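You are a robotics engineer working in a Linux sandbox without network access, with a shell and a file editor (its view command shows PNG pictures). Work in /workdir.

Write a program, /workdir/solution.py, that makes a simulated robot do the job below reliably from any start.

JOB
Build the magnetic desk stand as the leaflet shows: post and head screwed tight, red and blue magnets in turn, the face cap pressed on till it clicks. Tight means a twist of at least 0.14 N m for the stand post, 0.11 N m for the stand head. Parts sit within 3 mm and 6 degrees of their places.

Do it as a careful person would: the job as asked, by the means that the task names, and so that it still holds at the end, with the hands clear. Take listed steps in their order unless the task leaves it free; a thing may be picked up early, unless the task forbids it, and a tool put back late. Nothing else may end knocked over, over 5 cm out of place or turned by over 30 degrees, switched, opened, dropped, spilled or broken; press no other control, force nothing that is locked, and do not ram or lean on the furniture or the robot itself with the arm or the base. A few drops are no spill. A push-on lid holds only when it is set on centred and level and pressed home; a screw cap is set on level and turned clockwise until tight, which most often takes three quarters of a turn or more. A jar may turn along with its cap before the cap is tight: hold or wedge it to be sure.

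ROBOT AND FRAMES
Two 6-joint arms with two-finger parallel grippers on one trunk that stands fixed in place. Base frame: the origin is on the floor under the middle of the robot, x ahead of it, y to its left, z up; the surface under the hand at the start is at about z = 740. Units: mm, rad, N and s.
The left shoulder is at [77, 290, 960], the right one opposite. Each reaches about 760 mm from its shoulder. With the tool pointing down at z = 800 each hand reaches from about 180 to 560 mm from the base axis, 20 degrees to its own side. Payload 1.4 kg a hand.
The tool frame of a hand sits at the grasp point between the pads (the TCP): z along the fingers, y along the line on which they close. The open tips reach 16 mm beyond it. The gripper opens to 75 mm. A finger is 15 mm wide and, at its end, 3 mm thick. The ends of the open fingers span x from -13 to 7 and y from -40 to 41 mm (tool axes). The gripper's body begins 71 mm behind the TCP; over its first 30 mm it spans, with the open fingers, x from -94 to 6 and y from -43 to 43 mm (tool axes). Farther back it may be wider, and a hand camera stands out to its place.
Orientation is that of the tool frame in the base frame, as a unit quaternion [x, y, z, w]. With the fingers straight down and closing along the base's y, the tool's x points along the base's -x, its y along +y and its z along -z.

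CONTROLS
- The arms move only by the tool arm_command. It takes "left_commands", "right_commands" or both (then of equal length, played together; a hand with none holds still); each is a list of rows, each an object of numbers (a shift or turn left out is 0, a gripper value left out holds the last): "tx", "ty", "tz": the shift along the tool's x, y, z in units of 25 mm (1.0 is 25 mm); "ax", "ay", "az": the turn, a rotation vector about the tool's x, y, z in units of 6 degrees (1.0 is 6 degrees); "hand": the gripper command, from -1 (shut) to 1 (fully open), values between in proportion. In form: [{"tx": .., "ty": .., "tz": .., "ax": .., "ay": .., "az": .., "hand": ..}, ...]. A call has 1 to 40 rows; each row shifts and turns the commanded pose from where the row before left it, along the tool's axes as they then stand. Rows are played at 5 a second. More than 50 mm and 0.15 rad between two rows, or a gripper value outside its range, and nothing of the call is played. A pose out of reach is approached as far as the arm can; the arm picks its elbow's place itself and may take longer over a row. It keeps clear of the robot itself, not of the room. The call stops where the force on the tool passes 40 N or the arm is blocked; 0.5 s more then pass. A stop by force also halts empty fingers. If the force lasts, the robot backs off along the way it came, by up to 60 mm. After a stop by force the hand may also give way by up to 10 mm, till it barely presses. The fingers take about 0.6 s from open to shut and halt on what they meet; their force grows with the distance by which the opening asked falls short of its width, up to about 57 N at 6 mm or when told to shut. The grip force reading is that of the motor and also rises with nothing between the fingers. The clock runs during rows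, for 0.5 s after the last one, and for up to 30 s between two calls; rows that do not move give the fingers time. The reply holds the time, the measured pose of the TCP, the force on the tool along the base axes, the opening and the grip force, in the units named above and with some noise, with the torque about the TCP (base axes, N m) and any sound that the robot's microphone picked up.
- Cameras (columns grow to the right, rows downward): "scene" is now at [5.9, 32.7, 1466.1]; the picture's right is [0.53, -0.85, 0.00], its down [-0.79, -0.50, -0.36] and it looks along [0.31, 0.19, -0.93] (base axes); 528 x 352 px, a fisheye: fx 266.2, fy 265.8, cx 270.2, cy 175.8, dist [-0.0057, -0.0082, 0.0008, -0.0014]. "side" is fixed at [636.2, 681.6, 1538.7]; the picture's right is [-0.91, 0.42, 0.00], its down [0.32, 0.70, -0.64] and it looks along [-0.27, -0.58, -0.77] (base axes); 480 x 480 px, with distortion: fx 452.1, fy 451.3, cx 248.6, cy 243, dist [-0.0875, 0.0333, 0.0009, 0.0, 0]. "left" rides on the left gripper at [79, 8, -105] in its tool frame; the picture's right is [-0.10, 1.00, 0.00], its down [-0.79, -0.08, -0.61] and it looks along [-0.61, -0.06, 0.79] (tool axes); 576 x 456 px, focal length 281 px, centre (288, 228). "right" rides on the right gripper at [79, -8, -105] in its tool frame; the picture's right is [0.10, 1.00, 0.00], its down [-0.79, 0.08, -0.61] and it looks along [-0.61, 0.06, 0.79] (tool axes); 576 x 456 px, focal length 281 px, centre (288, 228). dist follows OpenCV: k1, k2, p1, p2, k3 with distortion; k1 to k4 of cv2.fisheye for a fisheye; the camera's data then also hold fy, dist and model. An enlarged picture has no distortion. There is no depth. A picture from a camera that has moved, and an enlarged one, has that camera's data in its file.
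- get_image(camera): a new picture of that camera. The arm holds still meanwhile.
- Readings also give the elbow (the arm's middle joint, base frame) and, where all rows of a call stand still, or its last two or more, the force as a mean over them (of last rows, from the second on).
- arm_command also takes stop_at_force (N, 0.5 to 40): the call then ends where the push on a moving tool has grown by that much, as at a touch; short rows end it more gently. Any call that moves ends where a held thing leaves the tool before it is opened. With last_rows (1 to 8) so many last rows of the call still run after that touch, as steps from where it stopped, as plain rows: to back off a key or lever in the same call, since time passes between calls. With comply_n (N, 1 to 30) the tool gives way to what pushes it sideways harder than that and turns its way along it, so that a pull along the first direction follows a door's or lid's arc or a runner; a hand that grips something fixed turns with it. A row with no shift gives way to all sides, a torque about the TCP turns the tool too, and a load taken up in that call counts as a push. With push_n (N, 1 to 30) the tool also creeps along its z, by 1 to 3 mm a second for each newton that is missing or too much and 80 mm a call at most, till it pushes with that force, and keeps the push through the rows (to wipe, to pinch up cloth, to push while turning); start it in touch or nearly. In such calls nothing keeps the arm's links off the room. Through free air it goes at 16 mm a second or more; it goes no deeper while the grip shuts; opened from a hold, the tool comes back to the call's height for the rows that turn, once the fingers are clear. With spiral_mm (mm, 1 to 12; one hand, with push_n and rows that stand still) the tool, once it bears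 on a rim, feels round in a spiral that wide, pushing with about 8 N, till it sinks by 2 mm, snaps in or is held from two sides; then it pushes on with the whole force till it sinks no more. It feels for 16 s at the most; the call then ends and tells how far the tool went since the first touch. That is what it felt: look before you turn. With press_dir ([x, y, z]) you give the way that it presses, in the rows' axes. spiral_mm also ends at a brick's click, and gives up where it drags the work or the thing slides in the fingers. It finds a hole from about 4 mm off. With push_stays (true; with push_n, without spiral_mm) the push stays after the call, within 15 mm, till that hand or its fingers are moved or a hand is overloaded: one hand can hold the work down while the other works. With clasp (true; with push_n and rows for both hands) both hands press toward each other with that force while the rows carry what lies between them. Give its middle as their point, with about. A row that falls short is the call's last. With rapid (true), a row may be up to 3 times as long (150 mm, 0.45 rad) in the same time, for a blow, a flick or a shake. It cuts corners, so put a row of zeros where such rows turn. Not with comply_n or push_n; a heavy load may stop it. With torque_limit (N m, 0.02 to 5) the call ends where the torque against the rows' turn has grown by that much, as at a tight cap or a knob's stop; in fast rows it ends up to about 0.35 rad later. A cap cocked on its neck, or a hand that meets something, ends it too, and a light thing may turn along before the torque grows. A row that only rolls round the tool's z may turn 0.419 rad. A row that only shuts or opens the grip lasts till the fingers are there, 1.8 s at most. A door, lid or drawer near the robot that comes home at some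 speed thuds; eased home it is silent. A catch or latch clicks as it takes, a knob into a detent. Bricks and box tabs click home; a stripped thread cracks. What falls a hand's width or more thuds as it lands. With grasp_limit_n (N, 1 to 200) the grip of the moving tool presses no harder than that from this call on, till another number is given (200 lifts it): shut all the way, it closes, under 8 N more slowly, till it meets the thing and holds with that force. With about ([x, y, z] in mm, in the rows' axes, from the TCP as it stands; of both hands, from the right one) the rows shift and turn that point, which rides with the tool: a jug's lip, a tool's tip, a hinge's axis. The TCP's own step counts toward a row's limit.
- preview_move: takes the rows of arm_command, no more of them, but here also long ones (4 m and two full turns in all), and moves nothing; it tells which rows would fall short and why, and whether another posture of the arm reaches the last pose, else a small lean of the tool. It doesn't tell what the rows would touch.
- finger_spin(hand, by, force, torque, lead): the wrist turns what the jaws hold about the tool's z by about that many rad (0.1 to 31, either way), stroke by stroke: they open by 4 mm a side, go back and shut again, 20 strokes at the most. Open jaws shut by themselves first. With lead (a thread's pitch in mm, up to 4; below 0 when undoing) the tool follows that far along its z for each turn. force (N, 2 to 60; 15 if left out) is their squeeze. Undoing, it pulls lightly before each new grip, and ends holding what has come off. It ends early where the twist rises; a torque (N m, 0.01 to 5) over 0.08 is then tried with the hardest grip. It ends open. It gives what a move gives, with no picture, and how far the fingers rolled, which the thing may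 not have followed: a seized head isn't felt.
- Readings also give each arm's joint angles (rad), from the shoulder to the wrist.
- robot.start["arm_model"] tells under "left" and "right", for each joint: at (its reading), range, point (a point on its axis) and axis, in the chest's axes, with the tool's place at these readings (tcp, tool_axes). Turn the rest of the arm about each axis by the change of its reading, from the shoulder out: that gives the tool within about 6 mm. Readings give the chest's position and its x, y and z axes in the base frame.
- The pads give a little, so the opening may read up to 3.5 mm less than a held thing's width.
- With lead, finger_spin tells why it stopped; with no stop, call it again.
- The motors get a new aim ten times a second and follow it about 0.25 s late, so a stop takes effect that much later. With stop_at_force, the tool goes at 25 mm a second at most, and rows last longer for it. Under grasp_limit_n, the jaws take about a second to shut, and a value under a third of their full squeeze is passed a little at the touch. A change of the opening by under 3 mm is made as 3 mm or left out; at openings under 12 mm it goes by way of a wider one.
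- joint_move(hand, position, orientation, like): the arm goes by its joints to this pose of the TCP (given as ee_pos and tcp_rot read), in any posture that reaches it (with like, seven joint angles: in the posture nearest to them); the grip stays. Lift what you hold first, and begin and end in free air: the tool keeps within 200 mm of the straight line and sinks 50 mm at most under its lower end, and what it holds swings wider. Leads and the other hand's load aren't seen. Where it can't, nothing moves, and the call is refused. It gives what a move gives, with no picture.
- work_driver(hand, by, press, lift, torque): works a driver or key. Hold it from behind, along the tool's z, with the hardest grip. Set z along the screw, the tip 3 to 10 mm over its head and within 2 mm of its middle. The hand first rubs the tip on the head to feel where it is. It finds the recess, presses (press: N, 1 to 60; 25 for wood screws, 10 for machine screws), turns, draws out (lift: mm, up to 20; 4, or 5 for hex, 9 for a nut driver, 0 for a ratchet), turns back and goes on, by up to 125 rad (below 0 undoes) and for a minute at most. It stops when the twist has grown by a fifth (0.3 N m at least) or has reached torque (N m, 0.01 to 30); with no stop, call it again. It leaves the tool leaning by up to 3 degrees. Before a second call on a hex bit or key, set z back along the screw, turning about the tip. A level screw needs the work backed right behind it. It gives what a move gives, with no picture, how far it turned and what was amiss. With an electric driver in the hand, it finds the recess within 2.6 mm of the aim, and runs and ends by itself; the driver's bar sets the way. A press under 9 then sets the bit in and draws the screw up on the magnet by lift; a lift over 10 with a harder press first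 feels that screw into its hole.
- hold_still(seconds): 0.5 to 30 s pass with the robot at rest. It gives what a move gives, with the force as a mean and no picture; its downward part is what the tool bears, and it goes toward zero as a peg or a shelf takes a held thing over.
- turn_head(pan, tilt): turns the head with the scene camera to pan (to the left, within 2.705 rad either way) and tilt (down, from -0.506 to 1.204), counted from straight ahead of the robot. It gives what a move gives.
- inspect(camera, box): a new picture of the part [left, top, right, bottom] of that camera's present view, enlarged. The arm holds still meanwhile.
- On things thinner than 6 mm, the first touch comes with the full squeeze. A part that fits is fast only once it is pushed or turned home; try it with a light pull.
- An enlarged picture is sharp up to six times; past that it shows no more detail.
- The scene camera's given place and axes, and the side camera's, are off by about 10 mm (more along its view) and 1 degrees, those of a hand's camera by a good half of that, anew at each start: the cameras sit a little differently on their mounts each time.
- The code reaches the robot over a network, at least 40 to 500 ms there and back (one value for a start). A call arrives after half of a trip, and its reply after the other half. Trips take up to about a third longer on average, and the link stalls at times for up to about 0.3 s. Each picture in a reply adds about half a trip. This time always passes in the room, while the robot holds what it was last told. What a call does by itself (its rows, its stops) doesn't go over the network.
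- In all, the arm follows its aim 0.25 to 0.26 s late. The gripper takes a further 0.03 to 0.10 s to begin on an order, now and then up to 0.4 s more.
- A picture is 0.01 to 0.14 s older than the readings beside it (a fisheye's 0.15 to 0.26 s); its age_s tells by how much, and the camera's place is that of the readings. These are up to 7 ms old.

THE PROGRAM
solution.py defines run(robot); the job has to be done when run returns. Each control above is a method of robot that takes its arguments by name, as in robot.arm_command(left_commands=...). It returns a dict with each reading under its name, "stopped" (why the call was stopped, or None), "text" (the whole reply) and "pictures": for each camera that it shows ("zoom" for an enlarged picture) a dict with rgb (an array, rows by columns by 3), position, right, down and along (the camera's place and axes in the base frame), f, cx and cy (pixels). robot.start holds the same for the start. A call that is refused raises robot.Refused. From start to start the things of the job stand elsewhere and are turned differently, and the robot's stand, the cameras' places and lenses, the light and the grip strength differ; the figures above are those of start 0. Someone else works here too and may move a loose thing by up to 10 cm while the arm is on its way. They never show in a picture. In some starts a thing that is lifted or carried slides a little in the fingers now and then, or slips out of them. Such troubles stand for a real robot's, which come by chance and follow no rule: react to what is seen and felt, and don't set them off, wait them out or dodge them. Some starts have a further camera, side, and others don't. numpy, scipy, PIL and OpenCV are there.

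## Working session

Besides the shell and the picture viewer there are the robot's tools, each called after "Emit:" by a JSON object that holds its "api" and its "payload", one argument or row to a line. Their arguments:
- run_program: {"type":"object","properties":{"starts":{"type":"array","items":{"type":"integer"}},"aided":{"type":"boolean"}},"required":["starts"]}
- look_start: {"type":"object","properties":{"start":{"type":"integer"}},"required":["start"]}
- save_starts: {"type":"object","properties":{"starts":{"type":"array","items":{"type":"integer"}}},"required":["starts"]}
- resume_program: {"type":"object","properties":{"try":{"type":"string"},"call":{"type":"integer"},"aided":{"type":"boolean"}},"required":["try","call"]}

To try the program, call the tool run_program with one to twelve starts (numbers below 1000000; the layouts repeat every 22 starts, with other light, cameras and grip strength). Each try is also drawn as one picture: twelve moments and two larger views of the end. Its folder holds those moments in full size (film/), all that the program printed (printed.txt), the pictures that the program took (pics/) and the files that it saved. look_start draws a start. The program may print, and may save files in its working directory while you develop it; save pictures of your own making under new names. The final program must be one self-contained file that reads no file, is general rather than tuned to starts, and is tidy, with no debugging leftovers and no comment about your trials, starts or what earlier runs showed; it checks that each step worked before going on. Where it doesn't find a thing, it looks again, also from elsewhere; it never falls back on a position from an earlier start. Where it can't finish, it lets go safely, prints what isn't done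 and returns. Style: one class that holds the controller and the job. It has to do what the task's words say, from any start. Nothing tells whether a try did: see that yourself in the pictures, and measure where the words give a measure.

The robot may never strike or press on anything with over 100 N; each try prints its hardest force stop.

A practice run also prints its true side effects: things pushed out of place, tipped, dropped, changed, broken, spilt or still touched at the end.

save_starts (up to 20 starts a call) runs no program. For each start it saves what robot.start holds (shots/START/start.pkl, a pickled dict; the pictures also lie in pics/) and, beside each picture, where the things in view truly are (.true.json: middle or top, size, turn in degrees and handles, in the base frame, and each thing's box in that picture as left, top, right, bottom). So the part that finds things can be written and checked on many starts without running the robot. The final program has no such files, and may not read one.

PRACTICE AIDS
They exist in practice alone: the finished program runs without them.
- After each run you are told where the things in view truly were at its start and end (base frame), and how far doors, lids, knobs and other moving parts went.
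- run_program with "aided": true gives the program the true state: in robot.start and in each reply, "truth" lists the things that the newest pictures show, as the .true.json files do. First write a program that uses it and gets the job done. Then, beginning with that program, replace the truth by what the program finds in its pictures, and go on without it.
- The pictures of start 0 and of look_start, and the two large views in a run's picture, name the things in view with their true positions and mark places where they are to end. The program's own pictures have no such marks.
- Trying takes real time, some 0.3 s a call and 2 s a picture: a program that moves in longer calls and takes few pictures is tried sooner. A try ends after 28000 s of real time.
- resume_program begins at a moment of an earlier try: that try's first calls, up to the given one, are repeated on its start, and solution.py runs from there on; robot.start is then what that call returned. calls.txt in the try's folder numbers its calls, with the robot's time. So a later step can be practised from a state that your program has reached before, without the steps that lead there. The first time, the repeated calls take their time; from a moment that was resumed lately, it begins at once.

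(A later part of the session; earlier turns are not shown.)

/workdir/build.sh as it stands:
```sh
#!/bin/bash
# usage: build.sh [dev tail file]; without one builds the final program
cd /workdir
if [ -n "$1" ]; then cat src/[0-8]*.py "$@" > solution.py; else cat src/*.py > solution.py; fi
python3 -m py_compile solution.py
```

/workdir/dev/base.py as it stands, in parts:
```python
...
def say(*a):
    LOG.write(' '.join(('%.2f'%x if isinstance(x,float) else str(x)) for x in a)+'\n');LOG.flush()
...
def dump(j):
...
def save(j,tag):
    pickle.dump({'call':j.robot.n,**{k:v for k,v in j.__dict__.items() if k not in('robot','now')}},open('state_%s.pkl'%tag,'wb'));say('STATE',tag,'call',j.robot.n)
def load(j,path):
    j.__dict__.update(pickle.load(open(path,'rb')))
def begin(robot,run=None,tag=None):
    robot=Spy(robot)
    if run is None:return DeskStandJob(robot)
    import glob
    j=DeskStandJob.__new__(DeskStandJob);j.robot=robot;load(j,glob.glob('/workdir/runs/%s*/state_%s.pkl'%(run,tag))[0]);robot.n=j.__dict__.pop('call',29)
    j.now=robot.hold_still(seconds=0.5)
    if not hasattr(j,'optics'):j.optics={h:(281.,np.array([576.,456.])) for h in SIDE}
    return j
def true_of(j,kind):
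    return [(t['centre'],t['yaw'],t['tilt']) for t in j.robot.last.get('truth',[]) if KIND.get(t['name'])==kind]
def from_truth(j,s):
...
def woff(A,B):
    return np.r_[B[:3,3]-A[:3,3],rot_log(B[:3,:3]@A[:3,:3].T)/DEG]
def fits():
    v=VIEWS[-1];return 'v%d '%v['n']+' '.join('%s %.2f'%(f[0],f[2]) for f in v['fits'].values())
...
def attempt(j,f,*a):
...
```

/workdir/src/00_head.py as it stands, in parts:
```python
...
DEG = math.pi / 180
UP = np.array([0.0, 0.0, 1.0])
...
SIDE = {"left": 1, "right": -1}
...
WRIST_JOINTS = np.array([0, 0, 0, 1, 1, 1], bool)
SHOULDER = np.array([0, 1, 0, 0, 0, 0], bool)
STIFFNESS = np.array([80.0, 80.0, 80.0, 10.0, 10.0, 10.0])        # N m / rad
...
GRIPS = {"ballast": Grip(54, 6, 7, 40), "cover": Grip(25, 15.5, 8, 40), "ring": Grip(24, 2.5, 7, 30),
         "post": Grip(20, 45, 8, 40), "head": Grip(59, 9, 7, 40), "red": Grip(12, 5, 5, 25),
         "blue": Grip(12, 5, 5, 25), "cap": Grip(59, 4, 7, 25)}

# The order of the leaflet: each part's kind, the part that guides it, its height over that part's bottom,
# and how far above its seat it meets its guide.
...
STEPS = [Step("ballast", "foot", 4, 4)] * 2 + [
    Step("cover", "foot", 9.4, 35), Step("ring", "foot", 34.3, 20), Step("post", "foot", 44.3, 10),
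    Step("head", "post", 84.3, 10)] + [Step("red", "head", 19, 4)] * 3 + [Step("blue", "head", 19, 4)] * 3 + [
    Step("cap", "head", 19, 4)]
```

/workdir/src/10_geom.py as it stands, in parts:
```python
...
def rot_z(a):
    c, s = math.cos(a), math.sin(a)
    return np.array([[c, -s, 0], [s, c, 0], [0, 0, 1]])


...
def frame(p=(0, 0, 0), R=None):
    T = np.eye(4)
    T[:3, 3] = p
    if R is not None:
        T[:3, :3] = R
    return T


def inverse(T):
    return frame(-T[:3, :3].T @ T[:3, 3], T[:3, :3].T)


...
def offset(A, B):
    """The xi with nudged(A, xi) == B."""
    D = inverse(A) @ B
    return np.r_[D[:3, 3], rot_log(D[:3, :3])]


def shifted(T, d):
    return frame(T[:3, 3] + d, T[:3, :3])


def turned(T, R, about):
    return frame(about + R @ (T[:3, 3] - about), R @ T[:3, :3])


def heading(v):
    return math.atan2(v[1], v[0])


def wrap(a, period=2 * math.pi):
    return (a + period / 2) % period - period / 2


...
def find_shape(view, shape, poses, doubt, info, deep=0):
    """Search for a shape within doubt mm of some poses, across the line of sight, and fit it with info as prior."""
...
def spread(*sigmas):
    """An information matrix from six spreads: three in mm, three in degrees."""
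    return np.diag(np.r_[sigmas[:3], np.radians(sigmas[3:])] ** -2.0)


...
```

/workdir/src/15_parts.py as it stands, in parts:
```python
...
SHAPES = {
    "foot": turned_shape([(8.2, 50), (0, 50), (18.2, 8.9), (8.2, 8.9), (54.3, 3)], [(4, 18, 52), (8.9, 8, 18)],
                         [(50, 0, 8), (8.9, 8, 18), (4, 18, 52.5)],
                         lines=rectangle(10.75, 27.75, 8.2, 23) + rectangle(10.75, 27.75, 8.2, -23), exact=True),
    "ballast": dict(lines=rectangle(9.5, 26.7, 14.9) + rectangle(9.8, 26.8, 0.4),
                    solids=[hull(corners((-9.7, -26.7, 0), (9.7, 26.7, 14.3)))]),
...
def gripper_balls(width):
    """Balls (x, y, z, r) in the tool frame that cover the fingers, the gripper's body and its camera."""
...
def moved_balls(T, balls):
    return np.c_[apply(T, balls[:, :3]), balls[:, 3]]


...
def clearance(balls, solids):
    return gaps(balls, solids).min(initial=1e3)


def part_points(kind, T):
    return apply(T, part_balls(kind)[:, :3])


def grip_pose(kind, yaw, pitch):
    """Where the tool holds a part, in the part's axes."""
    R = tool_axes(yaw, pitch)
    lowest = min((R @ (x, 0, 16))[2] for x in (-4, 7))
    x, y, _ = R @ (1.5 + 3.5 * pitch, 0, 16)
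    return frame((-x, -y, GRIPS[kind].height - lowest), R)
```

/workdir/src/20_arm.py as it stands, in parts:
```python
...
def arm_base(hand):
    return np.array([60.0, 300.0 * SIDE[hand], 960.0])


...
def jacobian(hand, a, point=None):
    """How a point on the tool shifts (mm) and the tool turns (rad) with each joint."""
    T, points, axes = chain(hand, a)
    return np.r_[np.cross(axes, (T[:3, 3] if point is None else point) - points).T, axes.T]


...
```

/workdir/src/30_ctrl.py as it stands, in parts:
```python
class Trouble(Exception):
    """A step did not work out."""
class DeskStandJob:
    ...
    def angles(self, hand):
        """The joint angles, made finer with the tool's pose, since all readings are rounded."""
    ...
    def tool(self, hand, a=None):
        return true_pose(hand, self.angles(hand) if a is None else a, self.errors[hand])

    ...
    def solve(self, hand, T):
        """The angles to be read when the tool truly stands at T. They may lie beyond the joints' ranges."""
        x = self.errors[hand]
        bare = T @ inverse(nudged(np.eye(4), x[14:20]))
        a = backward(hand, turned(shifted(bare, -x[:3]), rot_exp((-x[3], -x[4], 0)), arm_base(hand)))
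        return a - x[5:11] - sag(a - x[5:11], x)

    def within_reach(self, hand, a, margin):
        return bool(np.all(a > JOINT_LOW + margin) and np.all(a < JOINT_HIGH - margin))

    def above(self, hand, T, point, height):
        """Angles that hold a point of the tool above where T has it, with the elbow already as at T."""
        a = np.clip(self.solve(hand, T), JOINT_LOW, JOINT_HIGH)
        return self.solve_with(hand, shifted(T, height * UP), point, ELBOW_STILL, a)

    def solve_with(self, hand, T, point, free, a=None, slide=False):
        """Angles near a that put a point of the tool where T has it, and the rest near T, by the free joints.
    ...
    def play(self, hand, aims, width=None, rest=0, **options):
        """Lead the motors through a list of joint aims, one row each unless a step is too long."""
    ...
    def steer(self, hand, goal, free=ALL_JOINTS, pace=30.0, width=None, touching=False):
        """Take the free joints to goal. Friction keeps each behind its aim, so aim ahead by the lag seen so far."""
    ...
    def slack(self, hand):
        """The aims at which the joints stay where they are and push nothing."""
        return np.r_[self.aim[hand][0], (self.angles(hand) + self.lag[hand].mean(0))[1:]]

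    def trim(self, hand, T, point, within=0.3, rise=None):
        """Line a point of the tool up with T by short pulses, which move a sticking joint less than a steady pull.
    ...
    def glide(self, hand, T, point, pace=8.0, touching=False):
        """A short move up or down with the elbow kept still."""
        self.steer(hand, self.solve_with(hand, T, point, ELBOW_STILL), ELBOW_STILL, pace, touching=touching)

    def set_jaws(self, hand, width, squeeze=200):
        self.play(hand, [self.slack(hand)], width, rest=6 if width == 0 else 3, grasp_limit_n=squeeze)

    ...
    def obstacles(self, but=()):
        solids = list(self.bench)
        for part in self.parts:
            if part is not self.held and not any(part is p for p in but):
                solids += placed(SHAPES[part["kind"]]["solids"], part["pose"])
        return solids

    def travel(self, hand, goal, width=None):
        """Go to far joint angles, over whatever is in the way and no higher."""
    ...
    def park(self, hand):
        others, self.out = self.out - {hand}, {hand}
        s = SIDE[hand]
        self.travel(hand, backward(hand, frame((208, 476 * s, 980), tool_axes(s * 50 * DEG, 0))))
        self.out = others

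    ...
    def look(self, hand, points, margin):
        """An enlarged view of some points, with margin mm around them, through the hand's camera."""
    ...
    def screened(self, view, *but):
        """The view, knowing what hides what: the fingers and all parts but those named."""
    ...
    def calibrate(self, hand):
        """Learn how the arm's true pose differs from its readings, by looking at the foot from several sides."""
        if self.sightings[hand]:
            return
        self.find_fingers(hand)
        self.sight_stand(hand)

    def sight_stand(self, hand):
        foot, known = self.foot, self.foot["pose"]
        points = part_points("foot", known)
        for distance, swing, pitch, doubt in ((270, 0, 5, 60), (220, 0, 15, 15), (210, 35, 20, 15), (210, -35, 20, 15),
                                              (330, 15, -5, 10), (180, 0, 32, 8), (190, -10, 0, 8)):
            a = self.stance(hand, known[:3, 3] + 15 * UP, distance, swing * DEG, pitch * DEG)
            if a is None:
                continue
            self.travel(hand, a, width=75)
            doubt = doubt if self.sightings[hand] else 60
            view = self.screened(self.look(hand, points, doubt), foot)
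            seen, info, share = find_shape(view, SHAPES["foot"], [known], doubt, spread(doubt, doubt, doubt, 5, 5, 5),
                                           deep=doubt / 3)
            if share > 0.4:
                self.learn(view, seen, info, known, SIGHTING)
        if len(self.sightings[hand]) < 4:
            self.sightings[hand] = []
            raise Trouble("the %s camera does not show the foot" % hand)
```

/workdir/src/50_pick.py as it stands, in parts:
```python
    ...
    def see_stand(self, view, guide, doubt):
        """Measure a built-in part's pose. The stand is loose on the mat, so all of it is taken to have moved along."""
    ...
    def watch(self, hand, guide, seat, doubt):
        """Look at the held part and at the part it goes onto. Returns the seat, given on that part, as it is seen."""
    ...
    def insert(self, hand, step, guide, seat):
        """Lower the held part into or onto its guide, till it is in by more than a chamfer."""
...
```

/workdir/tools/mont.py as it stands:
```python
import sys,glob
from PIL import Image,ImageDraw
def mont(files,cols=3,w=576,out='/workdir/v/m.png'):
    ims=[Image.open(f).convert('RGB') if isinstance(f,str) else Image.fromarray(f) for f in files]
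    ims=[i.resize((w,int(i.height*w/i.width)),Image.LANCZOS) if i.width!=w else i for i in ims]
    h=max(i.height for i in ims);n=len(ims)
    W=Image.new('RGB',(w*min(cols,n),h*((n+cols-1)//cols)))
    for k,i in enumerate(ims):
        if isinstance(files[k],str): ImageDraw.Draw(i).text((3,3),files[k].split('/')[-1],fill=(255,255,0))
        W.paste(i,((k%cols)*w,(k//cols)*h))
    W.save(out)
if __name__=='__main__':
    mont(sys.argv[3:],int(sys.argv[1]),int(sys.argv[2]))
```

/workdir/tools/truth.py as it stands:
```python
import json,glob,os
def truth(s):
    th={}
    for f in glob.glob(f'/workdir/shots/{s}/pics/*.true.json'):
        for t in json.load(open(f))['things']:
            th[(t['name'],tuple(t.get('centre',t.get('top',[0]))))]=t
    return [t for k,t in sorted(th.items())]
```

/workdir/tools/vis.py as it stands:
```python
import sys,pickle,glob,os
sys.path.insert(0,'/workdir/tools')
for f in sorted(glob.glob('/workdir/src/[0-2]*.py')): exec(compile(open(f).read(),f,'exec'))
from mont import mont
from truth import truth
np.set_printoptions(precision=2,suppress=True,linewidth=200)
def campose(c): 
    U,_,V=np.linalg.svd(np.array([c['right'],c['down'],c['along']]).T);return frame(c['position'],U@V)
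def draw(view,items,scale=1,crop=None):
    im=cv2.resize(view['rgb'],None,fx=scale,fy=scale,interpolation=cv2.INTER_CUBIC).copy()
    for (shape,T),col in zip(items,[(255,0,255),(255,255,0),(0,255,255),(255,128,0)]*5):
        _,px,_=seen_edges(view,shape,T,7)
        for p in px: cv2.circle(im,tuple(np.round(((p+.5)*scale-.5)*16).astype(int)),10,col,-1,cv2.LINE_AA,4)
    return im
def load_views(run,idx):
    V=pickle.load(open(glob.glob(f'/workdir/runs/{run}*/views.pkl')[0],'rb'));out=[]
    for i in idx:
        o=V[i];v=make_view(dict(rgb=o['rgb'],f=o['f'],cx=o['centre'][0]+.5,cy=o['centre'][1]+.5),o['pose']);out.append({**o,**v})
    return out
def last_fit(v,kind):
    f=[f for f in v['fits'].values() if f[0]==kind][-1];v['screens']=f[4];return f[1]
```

```bash
cd /workdir && cat runs/022*/log.txt | cut -c1-250
```

```text
PICK ballast left pitch 10.00 calls 19 open 53.40 grasp [ 3.43  0.   23.25] # 49
MISFIT ballast v5 foot 0.79 ballast 0.88 dist 1.70 tilt 2.54 [-1.28  1.06 -0.54  0.34 -2.52  0.69] foot [483.15  51.12] 0.51
   steer miss [ 0.01 -1.56  0.48 -0.45 -0.1   0.04] at [-0.53  0.97  0.92  1.03  0.12 -0.51] # 67
PICK ballast left pitch 10.00 calls 12 open 53.40 grasp [ 2.84 -0.   22.46] # 78
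MISFIT ballast v11 foot 0.77 ballast 0.88 dist 1.64 tilt 0.62 [-1.41  0.22 -0.83  0.06 -0.61  0.94] foot [482.32  51.56] -0.28
   steer miss [ 0.52 -0.64  2.03  0.2  -0.09  0.26] at [0.14 0.68 1.26 0.98 0.04 0.04] # 99
PICK cover left pitch 10.00 calls 21 open 23.80 grasp [ 4.46  0.   31.17] # 118
MISFIT cover v17 foot 0.51 cover 0.64 dist 0.50 tilt 1.01 [ 0.88 -0.29  1.13  0.04  1.01 -0.  ] foot [482.76  49.14] 0.38
   steer miss [-0.33 -1.35 -0.19  0.5   0.67  0.06] at [0.02 0.15 2.22 0.53 0.05 0.04] # 137
PICK ring left pitch 10.00 calls 18 open 23.10 grasp [ 3.21  0.   19.73] # 153
   steer miss [ 0.15  1.24 -0.    0.62  0.01  0.06] at [-0.57  0.93  1.01  0.97  0.08 -0.18] # 170
MISFIT ring v23 foot 0.79 ring 0.69 dist 0.59 tilt 0.13 [ 0.06 -0.61 -0.16  0.09  0.1   0.  ] foot [481.67  48.66] 0.38
   steer miss [ 0.03 -1.31  0.54 -0.57  0.01 -0.  ] at [-0.57  0.81  1.01  1.12  0.08 -0.18] # 172
PICK post left pitch 10.00 calls 14 open 19.00 grasp [ 8.83  0.   61.08] # 185
 watch v26 post 0.69 foot 0.68 guide [ 0.   -0.01 -0.01] held [-4.35  0.27 22.96 -0.49 -0.29  0.02] grasp [ 9.41  0.17 61.24]
 watch v27 post 0.69 foot 0.69 guide [ 0.01 -0.03  0.08] held [ 1.95 -2.68 20.86 -0.93 -1.44  0.02] grasp [ 9.46  0.19 61.24]
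 watch v28 post 0.71 foot 0.70 guide [-0.02 -0.   -0.02] held [-0.57  0.27  4.98  0.51  0.14  0.04] grasp [ 8.97  0.14 61.14]
truth [([479.0, 50.0, 850.0], -110.0, 0)] [([479.0, 50.0, 780.0], -90.0, 0)] [0.7, -0.2, 0.0]
first [ -1.48  -0.76   3.58   0.16   0.49 -59.32] lag [ 0.15  1.99  1.48  0.2  -1.24  1.24] [0.7, -1.0, 10.4] [0.06, -0.14, 0.06] 19.00 [([480.0, 50.0, 850.0], -169.0, 0)] [([480.0, 50.0, 780.0], -90.0, 0)] # 201
stroke 0 [ -2.6    3.99  -9.33   0.26   1.66 -49.96] lag [-0.01  1.43  0.66  1.14 -1.72  0.83] [-0.1, -0.8, 6.2] [0.03, -0.18, 0.06] 19.40 [([480.0, 50.0, 849.0], 31.0, 0)] [([480.0, 50.0, 780.0], -90.0, 0)] # 206
stroke 1 [ -1.97   3.41 -21.18   0.04   1.28 -49.93] lag [-0.08  1.77  0.29  1.55 -1.57  0.8 ] [1.9, -2.9, 7.8] [0.01, -0.04, 0.04] 19.40 [([480.0, 50.0, 849.0], -128.0, 0)] [([480.0, 50.0, 780.0], -90.0, 0)] # 211
  !call 215 arm_command stopped in row 6 (left hand): the torque grew by the amount asked; the commanded pose is now the measured one ['stopped in row 6 (left hand): the torque grew by the amount asked; the commanded pose is now the measured one']
stop [ -5.49  -0.29 -27.37   0.86   0.74  81.63] lag [0. 0. 0. 0. 0. 0.] [-2.1, -0.9, 2.5] [0.12, -0.29, -0.03] 19.40 [([480.0, 51.0, 849.0], -151.0, 0)] [([480.0, 51.0, 780.0], -91.0, 0)] # 216
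twist 1 [ -7.92  -1.86 -32.28   1.27   1.48  81.8 ] lag [ 0.22  7.42  3.51 -0.02 -1.29  2.24] [-1.6, -0.3, 19.5] [0.16, -0.89, 0.04] 19.40 [([480.0, 51.0, 849.0], -152.0, 0)] [([480.0, 51.0, 780.0], -90.0, 0)] # 218
twist 2 [ -7.77  -1.75 -32.28   1.22   1.5   80.22] lag [ 0.2   7.42  3.51  0.04 -1.28  2.13] [-3.5, -0.5, 20.2] [0.28, -0.89, 0.05] 19.40 [([480.0, 51.0, 849.0], -153.0, 0)] [([480.0, 51.0, 780.0], -90.0, 0)] # 220
twist 3 [ -7.73  -1.5  -32.31   1.21   1.47  78.83] lag [ 0.19  7.44  3.47  0.08 -1.35  2.22] [-4.1, 0.1, 20.1] [0.34, -0.88, 0.1] 19.40 [([481.0, 51.0, 849.0], -155.0, 0)] [([480.0, 51.0, 780.0], -90.0, 0)] # 222
twist 4 [ -7.55  -1.41 -32.23   1.15   1.51  77.22] lag [ 0.15  7.44  3.49  0.13 -1.31  2.07] [-3.9, 0.1, 20.7] [0.36, -0.78, 0.03] 19.40 [([481.0, 51.0, 849.0], -156.0, 0)] [([480.0, 51.0, 780.0], -90.0, 0)] # 224
twist 5 [ -7.41  -1.39 -32.16   1.15   1.45  76.11] lag [ 0.17  7.42  3.55  0.08 -1.45  2.46] [-2.6, 0.3, 20.4] [0.31, -0.77, 0.03] 19.40 [([481.0, 51.0, 848.0], -157.0, 0)] [([481.0, 51.0, 780.0], -91.0, 0)] # 226
twist 6 [ -7.34  -1.27 -32.27   1.12   1.49  74.49] lag [ 0.14  7.4   3.55  0.14 -1.42  2.31] [-2.9, 0.1, 20.5] [0.3, -0.8, 0.07] 19.40 [([481.0, 51.0, 848.0], -159.0, 0)] [([481.0, 51.0, 780.0], -91.0, 0)] # 228
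twist 7 [ -7.47  -0.74 -32.47   1.16   1.49  73.07] lag [ 0.11  7.42  3.47  0.17 -1.48  2.36] [-1.3, -1.2, 20.2] [0.32, -0.8, 0.08] 19.40 [([481.0, 51.0, 848.0], -160.0, 0)] [([481.0, 51.0, 780.0], -91.0, 0)] # 230
twist 8 [ -7.52  -0.45 -32.7    1.18   1.5   71.53] lag [ 0.1   7.4   3.46  0.21 -1.5   2.29] [-1.2, -1.0, 20.0] [0.36, -0.73, 0.03] 19.40 [([481.0, 51.0, 848.0], -162.0, 0)] [([481.0, 51.0, 780.0], -91.0, 0)] # 232
twist 9 [ -7.63  -0.26 -32.66   1.19   1.55  69.92] lag [ 0.08  7.38  3.51  0.18 -1.48  2.15] [-1.5, -0.6, 21.5] [0.35, -0.71, 0.05] 19.40 [([481.0, 51.0, 848.0], -163.0, 0)] [([481.0, 51.0, 780.0], -91.0, 0)] # 234
twist 10 [ -7.44  -0.37 -32.61   1.14   1.51  68.5 ] lag [ 0.09  7.38  3.51  0.24 -1.54  2.24] [-1.3, -1.0, 20.1] [0.37, -0.68, 0.04] 19.40 [([481.0, 51.0, 848.0], -165.0, 0)] [([481.0, 51.0, 780.0], -91.0, 0)] # 236
twist 11 [ -7.38  -0.27 -32.63   1.11   1.53  66.98] lag [ 0.08  7.38  3.52  0.27 -1.55  2.21] [-1.3, -2.4, 20.8] [0.37, -0.7, 0.02] 19.40 [([482.0, 51.0, 848.0], -166.0, 0)] [([481.0, 51.0, 780.0], -91.0, 0)] # 238
twist 12 [ -7.21  -0.06 -32.54   1.09   1.52  65.43] lag [ 0.06  7.37  3.55  0.28 -1.58  2.14] [-1.1, -1.2, 21.2] [0.3, -0.68, 0.06] 19.40 [([482.0, 51.0, 848.0], -168.0, 0)] [([481.0, 51.0, 780.0], -91.0, 0)] # 240
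twist 13 [ -6.92   0.59 -32.5    1.11   1.46  63.95] lag [ 0.02  7.39  3.52  0.31 -1.67  2.09] [-0.6, -1.0, 21.0] [0.29, -0.69, 0.04] 19.40 [([482.0, 51.0, 848.0], -169.0, 0)] [([482.0, 51.0, 780.0], -91.0, 0)] # 242
```

```bash
cd /workdir && python3 - <<'E'
import sys;sys.path.insert(0,'tools')
from vis import *
W=pickle.load(open('runs/022_start0/wr.pkl','rb'))
L=[];Tq=[]
for h,aim,a,F,M,held in W:
    J=jacobian(h,a);tau=J[:3].T@np.array(F)/1000+J[3:].T@np.array(M)
    L.append(aim-a);Tq.append(tau)
L=np.array(L);Tq=np.array(Tq)
for l,t,w in list(zip(L,Tq,W))[-30:-8]:print(l/DEG,t,w[2][1:3],w[3],w[4])
E
```

```text
[ 0.23 -0.01 -0.48  0.08 -0.   -0.03] [ 0.44  0.33 -0.09 -0.33  0.14  0.03] [0.93 0.84] [1.7, 0.0, -0.9] [0.0, 0.01, 0.0]
[ 0.21 -0.03 -0.49  0.19 -0.07 -0.04] [-0.06  0.14 -0.34 -0.52 -0.02 -0.03] [0.93 0.84] [1.8, -1.3, -0.6] [0.01, 0.01, 0.02]
[ 0.25 -0.05 -0.48  0.23 -0.18 -0.03] [-0.21  0.29 -0.19 -0.43 -0.05 -0.02] [0.93 0.84] [1.3, -1.3, -0.9] [0.02, -0.02, 0.0]
[ 0.24 -0.05 -0.45  0.26 -0.19 -0.04] [-0.15 -0.35 -0.75 -0.71 -0.06 -0.03] [0.93 0.84] [2.3, -1.8, 0.3] [-0.01, 0.01, 0.01]
[ 0.28  2.03 -0.67  0.46 -0.19 -0.02] [ 0.11  0.03 -0.08 -0.08 -0.08 -0.02] [0.96 0.84] [0.7, -0.2, 0.0] [-0.05, 0.14, 0.01]
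[ 0.15  1.99  1.48  0.2  -1.24  1.24] [-0.18 -5.13 -3.08 -0.45  0.31  0.03] [0.95 0.87] [0.7, -1.0, 10.4] [0.06, -0.14, 0.06]
[ 0.17 -0.04 -0.56  0.15 -0.18 -0.27] [ 0.3   0.33  0.46  0.34  0.11 -0.05] [0.95 0.87] [-1.0, 1.3, -0.5] [0.0, -0.06, 0.01]
[ 0.53 -1.88  0.36  0.76  0.43 -0.82] [-0.19 -0.22 -0.81 -0.84 -0.08 -0.12] [0.95 0.91] [2.7, -2.1, -0.3] [-0.02, 0.0, -0.03]
[ 0.47 -0.09 -0.57  0.28  0.02 -0.01] [-0.17 -0.36 -0.66 -0.64 -0.04 -0.1 ] [0.95 0.91] [1.5, -1.3, 0.0] [-0.07, -0.14, -0.02]
[-0.01  1.43  0.66  1.14 -1.72  0.83] [-0.3  -3.11 -1.84 -0.27  0.15 -0.01] [0.95 0.92] [-0.1, -0.8, 6.2] [0.03, -0.18, 0.06]
[-0.03  0.03 -0.83  0.29 -0.1  -0.02] [-0.05  0.19  0.47  0.44 -0.05 -0.06] [0.95 0.93] [-1.6, 0.9, 0.0] [-0.02, 0.01, -0.02]
[ 0.43 -1.58 -0.03  0.63  0.53 -0.85] [-0.   -0.29 -0.84 -0.81 -0.03 -0.12] [0.95 0.96] [2.8, -1.7, -0.2] [-0.03, 0.01, -0.03]
[ 0.46 -0.12 -0.5   0.59 -0.01  0.04] [-0.39 -0.54 -0.59 -0.41 -0.12 -0.07] [0.95 0.96] [0.6, -1.3, 0.6] [-0.04, -0.11, -0.01]
[-0.08  1.77  0.29  1.55 -1.57  0.8 ] [-0.69 -4.1  -2.92 -0.88 -0.03  0.11] [0.95 0.97] [1.9, -2.9, 7.8] [0.01, -0.04, 0.04]
[-0.14  0.09 -1.01  0.3  -0.06 -0.03] [-0.13 -0.61 -0.94 -0.71  0.02  0.12] [0.94 0.98] [2.4, -1.8, 0.6] [0.05, 0.0, 0.01]
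[ 0.57 -0.74 -0.73  1.45  0.56 -0.79] [-0.33 -0.61 -1.04 -0.83 -0.14 -0.14] [0.94 1.  ] [2.4, -2.3, 0.4] [-0.03, -0.01, -0.01]
[ 0.44 -0.04 -0.54  0.23 -0.03  0.08] [-0.49 -1.87 -1.8  -0.96 -0.17 -0.16] [0.94 1.01] [2.5, -2.7, 2.9] [-0.01, -0.06, -0.02]
[ 0.22  7.42  3.51 -0.02 -1.29  2.24] [-0.51 -9.7  -5.31 -0.49  0.31 -0.06] [0.95 1.  ] [-1.6, -0.3, 19.5] [0.16, -0.89, 0.04]
[ 0.2   7.42  3.51  0.04 -1.28  2.13] [-1.08 -9.77 -5.01 -0.06  0.21 -0.02] [0.95 1.  ] [-3.5, -0.5, 20.2] [0.28, -0.89, 0.05]
[ 0.19  7.44  3.47  0.08 -1.35  2.22] [-0.94 -9.58 -4.71  0.18  0.3  -0.03] [0.95 1.  ] [-4.1, 0.1, 20.1] [0.34, -0.88, 0.1]
[ 0.15  7.44  3.49  0.13 -1.31  2.07] [-0.96 -9.79 -4.81  0.23  0.27  0.05] [0.95 1.  ] [-3.9, 0.1, 20.7] [0.36, -0.78, 0.03]
[ 0.17  7.42  3.55  0.08 -1.45  2.46] [-0.53 -9.79 -5.04 -0.03  0.38  0.04] [0.95 1.  ] [-2.6, 0.3, 20.4] [0.31, -0.77, 0.03]
```

```bash
cd /workdir
cat > src/60_screw.py <<'E'

    # ------------------------------------------------------------ screwing

    def pressing(self, hand, a, point, push):
        """The extra aim with which the joints press a point down with push newtons."""
        return -push * jacobian(hand, a, point)[2] / 1000 / STIFFNESS

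    def twist(self, hand, point):
        """The clockwise torque (N m) that the motors put on an upright axis through point."""
        a = self.angles(hand)
        levers = jacobian(hand, a, point) / np.r_[1000, 1000, 1000, 1, 1, 1][:, None]
        return -np.linalg.solve(levers.T, STIFFNESS * (self.aim[hand] - a))[5]

    def swing(self, hand, T, axis, turns, push=0):
        """Lead the tool from T about an upright axis through a list of angles."""
        path = np.array([self.solve(hand, turned(T, rot_z(turn), axis)) for turn in turns])
        low, high = self.lag[hand]
        way = np.clip(np.gradient(path, axis=0) / abs(turns[1] - turns[0]) / 0.02, -1, 1)
        aims = path + (low + high) / 2 + way * (high - low) / 2
        self.play(hand, [aim + self.pressing(hand, a, axis, push) for aim, a in zip(aims, path)], rest=1)

    def plan_strokes(self, hand, part):
        """The tool's pitch for screwing a part, and the yaws at which a stroke begins and ends."""
        kind, place = part["kind"], frame(part["pose"][:3, 3])
        solids = self.obstacles([p for p in self.parts if p["built"] or p is part])
        balls = gripper_balls(GRIPS[kind].width + 16)
        ways = []
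        for degrees in range(10, 56, 5):
            def easy(yaw):
                T = place @ grip_pose(kind, yaw, degrees * DEG, SCREW_GRIP[kind])
                a = self.solve(hand, T)
                return self.within_reach(hand, a, 0.2) and clearance(moved_balls(T, balls), solids) > 15

            middle = heading(place[:3, 3] - arm_base(hand))
            first, last = (len(list(itertools.takewhile(easy, middle + side * np.arange(0, 81, 5) * DEG))) - 1
                           for side in (1, -1))
            ways.append((first + last - degrees / 4, degrees * DEG, middle + 5 * DEG * first, middle - 5 * DEG * last))
        return max(ways)[1:]

    def see_screw(self, hand, part, guide):
        """Measure the stand, and how high the part stands on its guide."""
        points = np.r_[part_points(part["kind"], part["pose"]), part_points(guide["kind"], guide["pose"])]
        view = self.look(hand, points[np.abs(points[:, 2] - part["pose"][2, 3]) < 60], 5)
        below = self.see_stand(view, guide, 7)
        expected = frame(below[:3, 3] + (part["pose"][2, 3] - guide["pose"][2, 3]) * below[:3, 2], below[:3, :3])
        poses = [expected @ frame(R=rot_z(a * DEG)) for a in range(0, 60 if part["kind"] == "head" else 1, 10)]
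        seen, _, share = find_shape(self.screened(view, part), SHAPES[part["kind"]], poses, 5,
                                    spread(0.7, 0.7, 3, 0.5, 0.5, 10))
        if share < 0.35:
            raise Trouble("the %s is not seen on the %s" % (part["kind"], guide["kind"]))
        rise = offset(below, seen)[2]
        part["pose"] = frame(guide["pose"][:3, 3] + rise * UP, rot_z(heading(seen[:3, 0])))
        return seen, rise
E
python3 - <<'E'
p='/workdir/src/15_parts.py';s=open(p).read()
s=s.replace('def grip_pose(kind, yaw, pitch):','def grip_pose(kind, yaw, pitch, height=None):').replace('GRIPS[kind].height - lowest','(height or GRIPS[kind].height) - lowest')
open(p,'w').write(s)
p='/workdir/src/00_head.py';s=open(p).read()
s=s.replace('''# The order of''','''SCREW_GRIP = {"post": 45, "head": 3}

# The order of''')
open(p,'w').write(s)
p='/workdir/src/30_ctrl.py';s=open(p).read()
s=s.replace('(210, 35, 20, 15), (210, -35, 20, 15),','(210, 35, 25, 15), (210, -35, 25, 15),').replace('(190, -10, 0, 8)):','(190, -10, 0, 8), (200, -75, 10, 10), (200, 75, 10, 10)):')
open(p,'w').write(s)
E
cat > dev/t7.py <<'E'
VERB=0
def put_on(j,step):
    hand,part,guide,seat=attempt(j,j.fetch,step)
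    global VERB;VERB=1
    at=guide['pose']@seat
    goal=lambda h:at@frame((0,0,h))@inverse(part['grasp'])
    tip=lambda:part['grasp'][:3,3]
    j.travel(hand,j.above(hand,goal(step.entry),tip(),16))
    at=j.watch(hand,guide,seat,6)
    j.glide(hand,goal(step.entry+6),tip());j.trim(hand,goal(step.entry+1),tip(),.6)
    at=j.watch(hand,guide,seat,2)
    j.trim(hand,goal(step.entry),tip(),.25)
    j.steer(hand,j.solve_with(hand,goal(step.entry-11),tip(),WRIST_JOINTS|SHOULDER),SHOULDER,3,touching=True)
    at=j.watch(hand,guide,seat,2);say('truth',true_of(j,step.kind),true_of(j,'foot'),j.now[hand+'_wrist_force'])
    VERB=0
    return hand,part,guide
def screw(j,step,final):
    hand,part,guide=put_on(j,step);kind=step.kind
    part['pose']=j.tool(hand)@part['grasp'];j.held=None
    pitch,first,last=j.plan_strokes(hand,part);say('strokes',pitch/DEG,first/DEG,last/DEG)
    tips=np.array([1.5,0,14]);c=part['pose'][:3,3]
    j.swing(hand,j.tool(hand),c,-np.linspace(0,30,6)*DEG,6)
    for k in range(30):
        j.play(hand,[j.slack(hand)],rest=1)
        j.set_jaws(hand,min(GRIPS[kind].width+18,75))
        G=lambda yaw:frame(part['pose'][:3,3])@grip_pose(kind,yaw,pitch,SCREW_GRIP[kind])
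        here=first+wrap(heading(j.tool(hand)[:3,1])-math.pi/2-first)
        if k==0:j.steer(hand,j.solve(hand,G(here)),pace=8)
        j.swing(hand,G(first),part['pose'][:3,3],np.linspace(here-first,0,int(abs(here-first)/.125)+2))
        seen,rise=j.see_screw(hand,part,guide)
        T=frame(seen[:3,3])@grip_pose(kind,first,pitch,SCREW_GRIP[kind]);e=woff(T,j.tool(hand))
        j.trim(hand,T,tips,1.2,3);j.set_jaws(hand,0,40)
        say('grip',k,fits(),'rise',rise,'err',e[:3],woff(T,j.tool(hand))[:3],true_of(j,kind),true_of(j,'foot'),'#',j.robot.n)
        c=seen[:3,3];out=[];n=math.ceil((first-last)/(25*DEG));tight=False
        for i in range(n):
            j.swing(hand,T,c,-(first-last)*np.linspace(i,i+1,5)/n,8)
            out.append((j.twist(hand,c),j.now[hand+'_moment'][2],j.now[hand+'_wrist_force'][2]))
            if out[-1][0]>.17:tight=True;break
        say('  ',*np.array(out).T,woff(turned(T,rot_z(-(first-last)*(i+1)/n),c),j.tool(hand)))
        if tight:break
    T=j.tool(hand)
    for k,push in enumerate(final):
        j.swing(hand,T,c,-np.linspace(k,k+1,3)*2*DEG,push);now=j.now;j.robot.get_image(camera=hand)
        say('twist',k,j.twist(hand,c),now[hand+'_moment'][2],now[hand+'_wrist_force'],woff(T,j.tool(hand)),true_of(j,kind),true_of(j,'foot'))
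    j.play(hand,[j.slack(hand)],rest=1);j.set_jaws(hand,min(GRIPS[kind].width+18,75))
    say('end',j.see_screw(hand,part,guide)[1],fits());part['built']=True
    j.glide(hand,shifted(j.tool(hand),70*UP),tips)
def run(robot):
    j=begin(robot)
    try:
        for h in SIDE:j.park(h)
        from_truth(j,0)
        j.calibrate('right');j.calibrate('left');save(j,'cal')
        for i,step in enumerate(STEPS[:4]):attempt(j,j.place,step)
        screw(j,STEPS[4],[8]*4+[15]*3)
        screw(j,STEPS[5],[8]*4+[15]*4+[25]*5)
    finally:dump(j)
E
./build.sh dev/base.py dev/t7.py
```

```text
(no output)
```

Emit:
{"api": "run_program", "payload": {
  "starts": [0],
  "aided": true
}}

```text
start 0: the program crashed; ended at 186 s after 81 calls; force stops 0; side effects: none; picture: runs/023_start0/film.png
truly, at the start (base frame, mm): ballast weight middle [345.0, 185.0, 759.0], turned -87.0 degrees; ballast weight middle [410.0, 185.0, 759.0], turned -94.0 degrees; foot cover middle [530.0, 374.0, 764.0], turned -153.0 degrees; trim ring middle [365.0, 315.0, 757.0], turned -90.0 degrees; red magnet middle [608.0, 64.0, 746.0], turned 130.0 degrees; blue magnet middle [437.0, -108.0, 758.0], turned 151.0 degrees; red magnet middle [411.0, -69.0, 758.0], turned 22.0 degrees; blue magnet middle [298.0, -106.0, 758.0], turned -91.0 degrees; red magnet middle [400.0, -216.0, 758.0], turned -90.0 degrees; blue magnet middle [340.0, -216.0, 758.0], turned -90.0 degrees; stand post middle [515.0, 185.0, 800.0], turned -90.0 degrees; stand head middle [543.0, -94.0, 763.0], turned 141.0 degrees; face cap middle [572.0, -243.0, 760.0], turned -43.0 degrees; desk stand pallet middle [440.0, 50.0, 751.0], turned -90.0 degrees; stand foot middle [480.0, 50.0, 780.0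], turned -90.0 degrees
truly, at the end (base frame, mm): ballast weight middle [345.0, 185.0, 759.0], turned -87.0 degrees; ballast weight middle [403.0, 88.0, 759.0], turned -94.0 degrees; foot cover middle [530.0, 374.0, 764.0], turned -153.0 degrees; trim ring middle [365.0, 315.0, 757.0], turned -90.0 degrees; red magnet middle [608.0, 64.0, 746.0], turned 130.0 degrees; blue magnet middle [437.0, -108.0, 758.0], turned 151.0 degrees; red magnet middle [411.0, -69.0, 758.0], turned 22.0 degrees; blue magnet middle [298.0, -106.0, 758.0], turned -90.0 degrees; red magnet middle [400.0, -216.0, 758.0], turned -90.0 degrees; blue magnet middle [340.0, -216.0, 758.0], turned -90.0 degrees; stand post middle [515.0, 185.0, 800.0], turned -90.0 degrees; stand head middle [543.0, -94.0, 763.0], turned 141.0 degrees; face cap middle [572.0, -243.0, 760.0], turned -43.0 degrees; desk stand pallet middle [440.0, 50.0, 751.0], turned -90.0 degrees; stand foot middle [480.0, 50.0, 780.0], turned -90.0 degrees; desk stand leaflet middle [746.0, 27.0, 873.0], turned -85.0 degrees
Traceback (most recent call last):
  File "solution.py", line 1243, in run
    for i,step in enumerate(STEPS[:4]):attempt(j,j.place,step)
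                                       ~~~~~~~^^^^^^^^^^^^^^^^
  File "solution.py", line 1189, in attempt
    raise Trouble('gave up')
<run_path>.Trouble: gave up
```

```bash
cd /workdir && grep -v "steer miss" runs/023*/log.txt | cut -c1-230
```

```text
CAL right 8 res [0.86 1.29 0.81 0.09 0.15 0.3 ] off [-1.02 -0.07  1.09  1.04  2.13 -1.66] lens [  78.17   -5.75 -103.76]
CAL left 9 res [0.72 1.19 1.25 0.18 0.23 0.19] off [ 0.61  0.59  0.39  2.2  -3.79 -0.95] lens [ 73.27  11.37 -96.73]
STATE cal call 65
 see v19 ballast 0.13 False [410. 185. 752.] tilt 0.00
TROUBLE the ballast is not where it was # 69
 see v20 ballast 0.12 False [410. 185. 752.] tilt 0.00
TROUBLE the ballast is not where it was # 74
 see v21 ballast 0.12 False [410. 185. 752.] tilt 0.00
TROUBLE the ballast is not where it was # 79
```

```bash
cd /workdir; ls runs/010_start2/pics | head -30; cat runs/010_start2/pics/008_zoom.json; echo; cat runs/010_start2/pics/006_scene.json; python3 tools/mont.py 3 528 runs/010_start2/pics/00{6_scene,7_zoom,8_zoom,9_zoom}.png runs/010_start6/pics/00{6_scene,8_zoom}.png
```

```text
000_left.json
000_left.png
000_right.json
000_right.png
000_scene.json
000_scene.png
000_side.json
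000_side.png
006_scene.json
006_scene.png
007_zoom.json
007_zoom.png
008_zoom.json
008_zoom.png
009_zoom.json
009_zoom.png
011_zoom.json
011_zoom.png
014_zoom.json
014_zoom.png
016_zoom.json
016_zoom.png
{"position": [31.8, -0.1, 1480.1], "right": [-0.0013, -1.0, 0.0], "down": [-0.8413, 0.0011, -0.5406], "along": [0.5406, -0.0007, -0.8413], "f": 905.2, "cx": 401.7, "cy": 125.6, "age_s": 0.218}
{"position": [31.8, -0.1, 1480.1], "right": [-0.0013, -1.0, 0.0], "down": [-0.8413, 0.0011, -0.5406], "along": [0.5406, -0.0007, -0.8413], "f": 266.2, "cx": 270.2, "cy": 175.8, "fy": 265.8, "dist": [-0.0057, -0.0082, 0.0008, -0.0014], "model": "fisheye", "age_s": 0.228}
```

View /workdir/v/m.png

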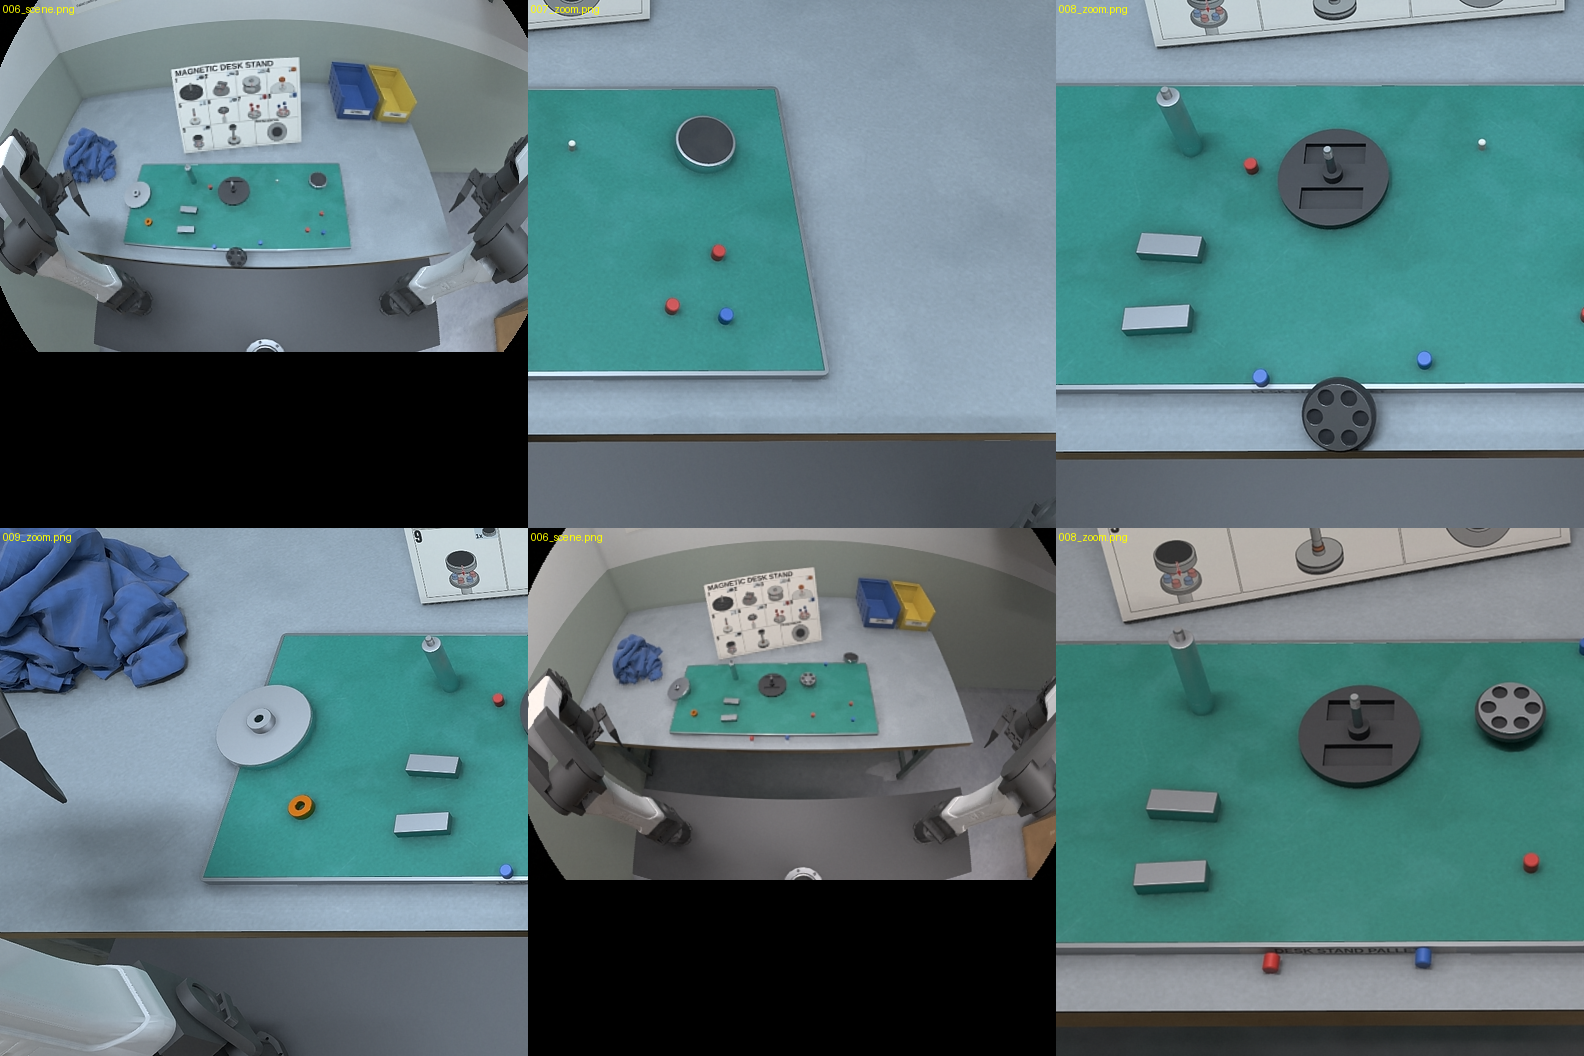

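```bash
cd /workdir && cat > tools/tiles.py <<'E'
import json,pickle,numpy as np
from PIL import Image
def tiles(s):
    d='/workdir/runs/010_start%d/'%s
    if s in(11,15,22):
        L=pickle.load(open(d+'log.pkl','rb'));return L['scene'],L['tiles']
    P=[{**json.load(open(d+'pics/%s.json'%n)),'rgb':np.array(Image.open(d+'pics/%s.png'%n).convert('RGB'))} for n in('006_scene','007_zoom','008_zoom','009_zoom')]
    return P[0],P[1:]
E
python3 - <<'E'
import sys;sys.path.insert(0,'tools')
from vis import *
from tiles import tiles
for s in (0,2,6,8,12,17):
    print([{k:v for k,v in t.items() if k!='box'} for t in truth(s) if 'leaflet' in t['name']], {t['name'] for t in truth(s)}-{'ballast weight','blue magnet','red magnet','face cap','foot cover','stand foot','stand head','stand post','trim ring','desk stand pallet'})
for s in (2,6,8,11,12,15,17,22):
    W,T=tiles(s);out=[]
    lab=np.vstack([cv2.cvtColor(t['rgb'].astype(np.float32)/255,cv2.COLOR_RGB2Lab).reshape(-1,3) for t in T])
    C=np.hypot(lab[:,1],lab[:,2]);H=np.degrees(np.arctan2(lab[:,2],lab[:,1]))
    m=lambda k:np.median(lab[k],0).round(0)
    print(s,W['rgb'].shape,W['f'],[round(t['f']) for t in T],'mat',m(lab[:,1]<-15),'grey',m(C<14),'red',m((C>30)&(H>0)&(H<48)),'or',m((C>30)&(H>52)&(H<80)),'blue',m((C>25)&(H<-60)&(H>-100)))
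E
```

```text
[] set()
[{'name': 'desk stand leaflet', 'centre': [708.0, 95.0, 873.0], 'size': [420.0, 193.0, 265.0], 'yaw': -84.0, 'tilt': 0, 'foot_top_z': [740.0, 1005.0]}] {'desk stand leaflet'}
[] set()
[{'name': 'desk stand leaflet', 'centre': [689.0, 240.0, 873.0], 'size': [420.0, 193.0, 265.0], 'yaw': -95.0, 'tilt': 0, 'foot_top_z': [740.0, 1005.0]}] {'desk stand leaflet'}
[] set()
[{'name': 'desk stand leaflet', 'centre': [701.0, 38.0, 873.0], 'size': [420.0, 193.0, 265.0], 'yaw': -95.0, 'tilt': 0, 'foot_top_z': [740.0, 1005.0]}] {'desk stand leaflet'}
2 (352, 528, 3) 266.2 [855, 905, 732] mat [ 55. -26.  -6.] grey [ 63.  -3. -10.] red [51. 45. 21.] or [59. 26. 57.] blue [ 42.   6. -33.]
6 (352, 528, 3) 266.2 [1073, 1118, 951] mat [ 48. -24.  -1.] grey [57. -0. -3.] red [45. 47. 27.] or [49. 28. 51.] blue [ 39.   5. -28.]
8 (352, 528, 3) 266.2 [883, 877, 704] mat [ 57. -26.  -5.] grey [65. -2. -8.] red [52. 44. 18.] or [60. 27. 57.] blue [ 44.   6. -33.]
11 (352, 528, 3) 266.2 [798, 935, 800] mat [ 54. -25.  -4.] grey [62. -0. -6.] red [54. 47. 22.] or [64. 33. 61.] blue [ 41.   6. -31.]
12 (352, 528, 3) 266.2 [944, 1086, 942] mat [ 62. -31.  -1.] grey [73. -4. -3.] red [56. 53. 31.] or [66. 32. 65.] blue [ 47.   4. -31.]
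15 (352, 528, 3) 266.2 [798, 942, 793] mat [ 53. -25.  -3.] grey [61. -1. -5.] red [49. 48. 26.] or [64. 33. 63.] blue [ 41.   5. -30.]
17 (352, 528, 3) 266.2 [855, 905, 732] mat [ 51. -26.   2.] grey [58. -1.  1.] red [48. 46. 28.] or [58. 32. 57.] blue [ 41.   3. -26.]
22 (352, 528, 3) 266.2 [898, 990, 830] mat [ 66. -30.  -6.] grey [75. -2. -9.] red [60. 54. 28.] or [69. 31. 64.] blue [ 49.   7. -37.]
```

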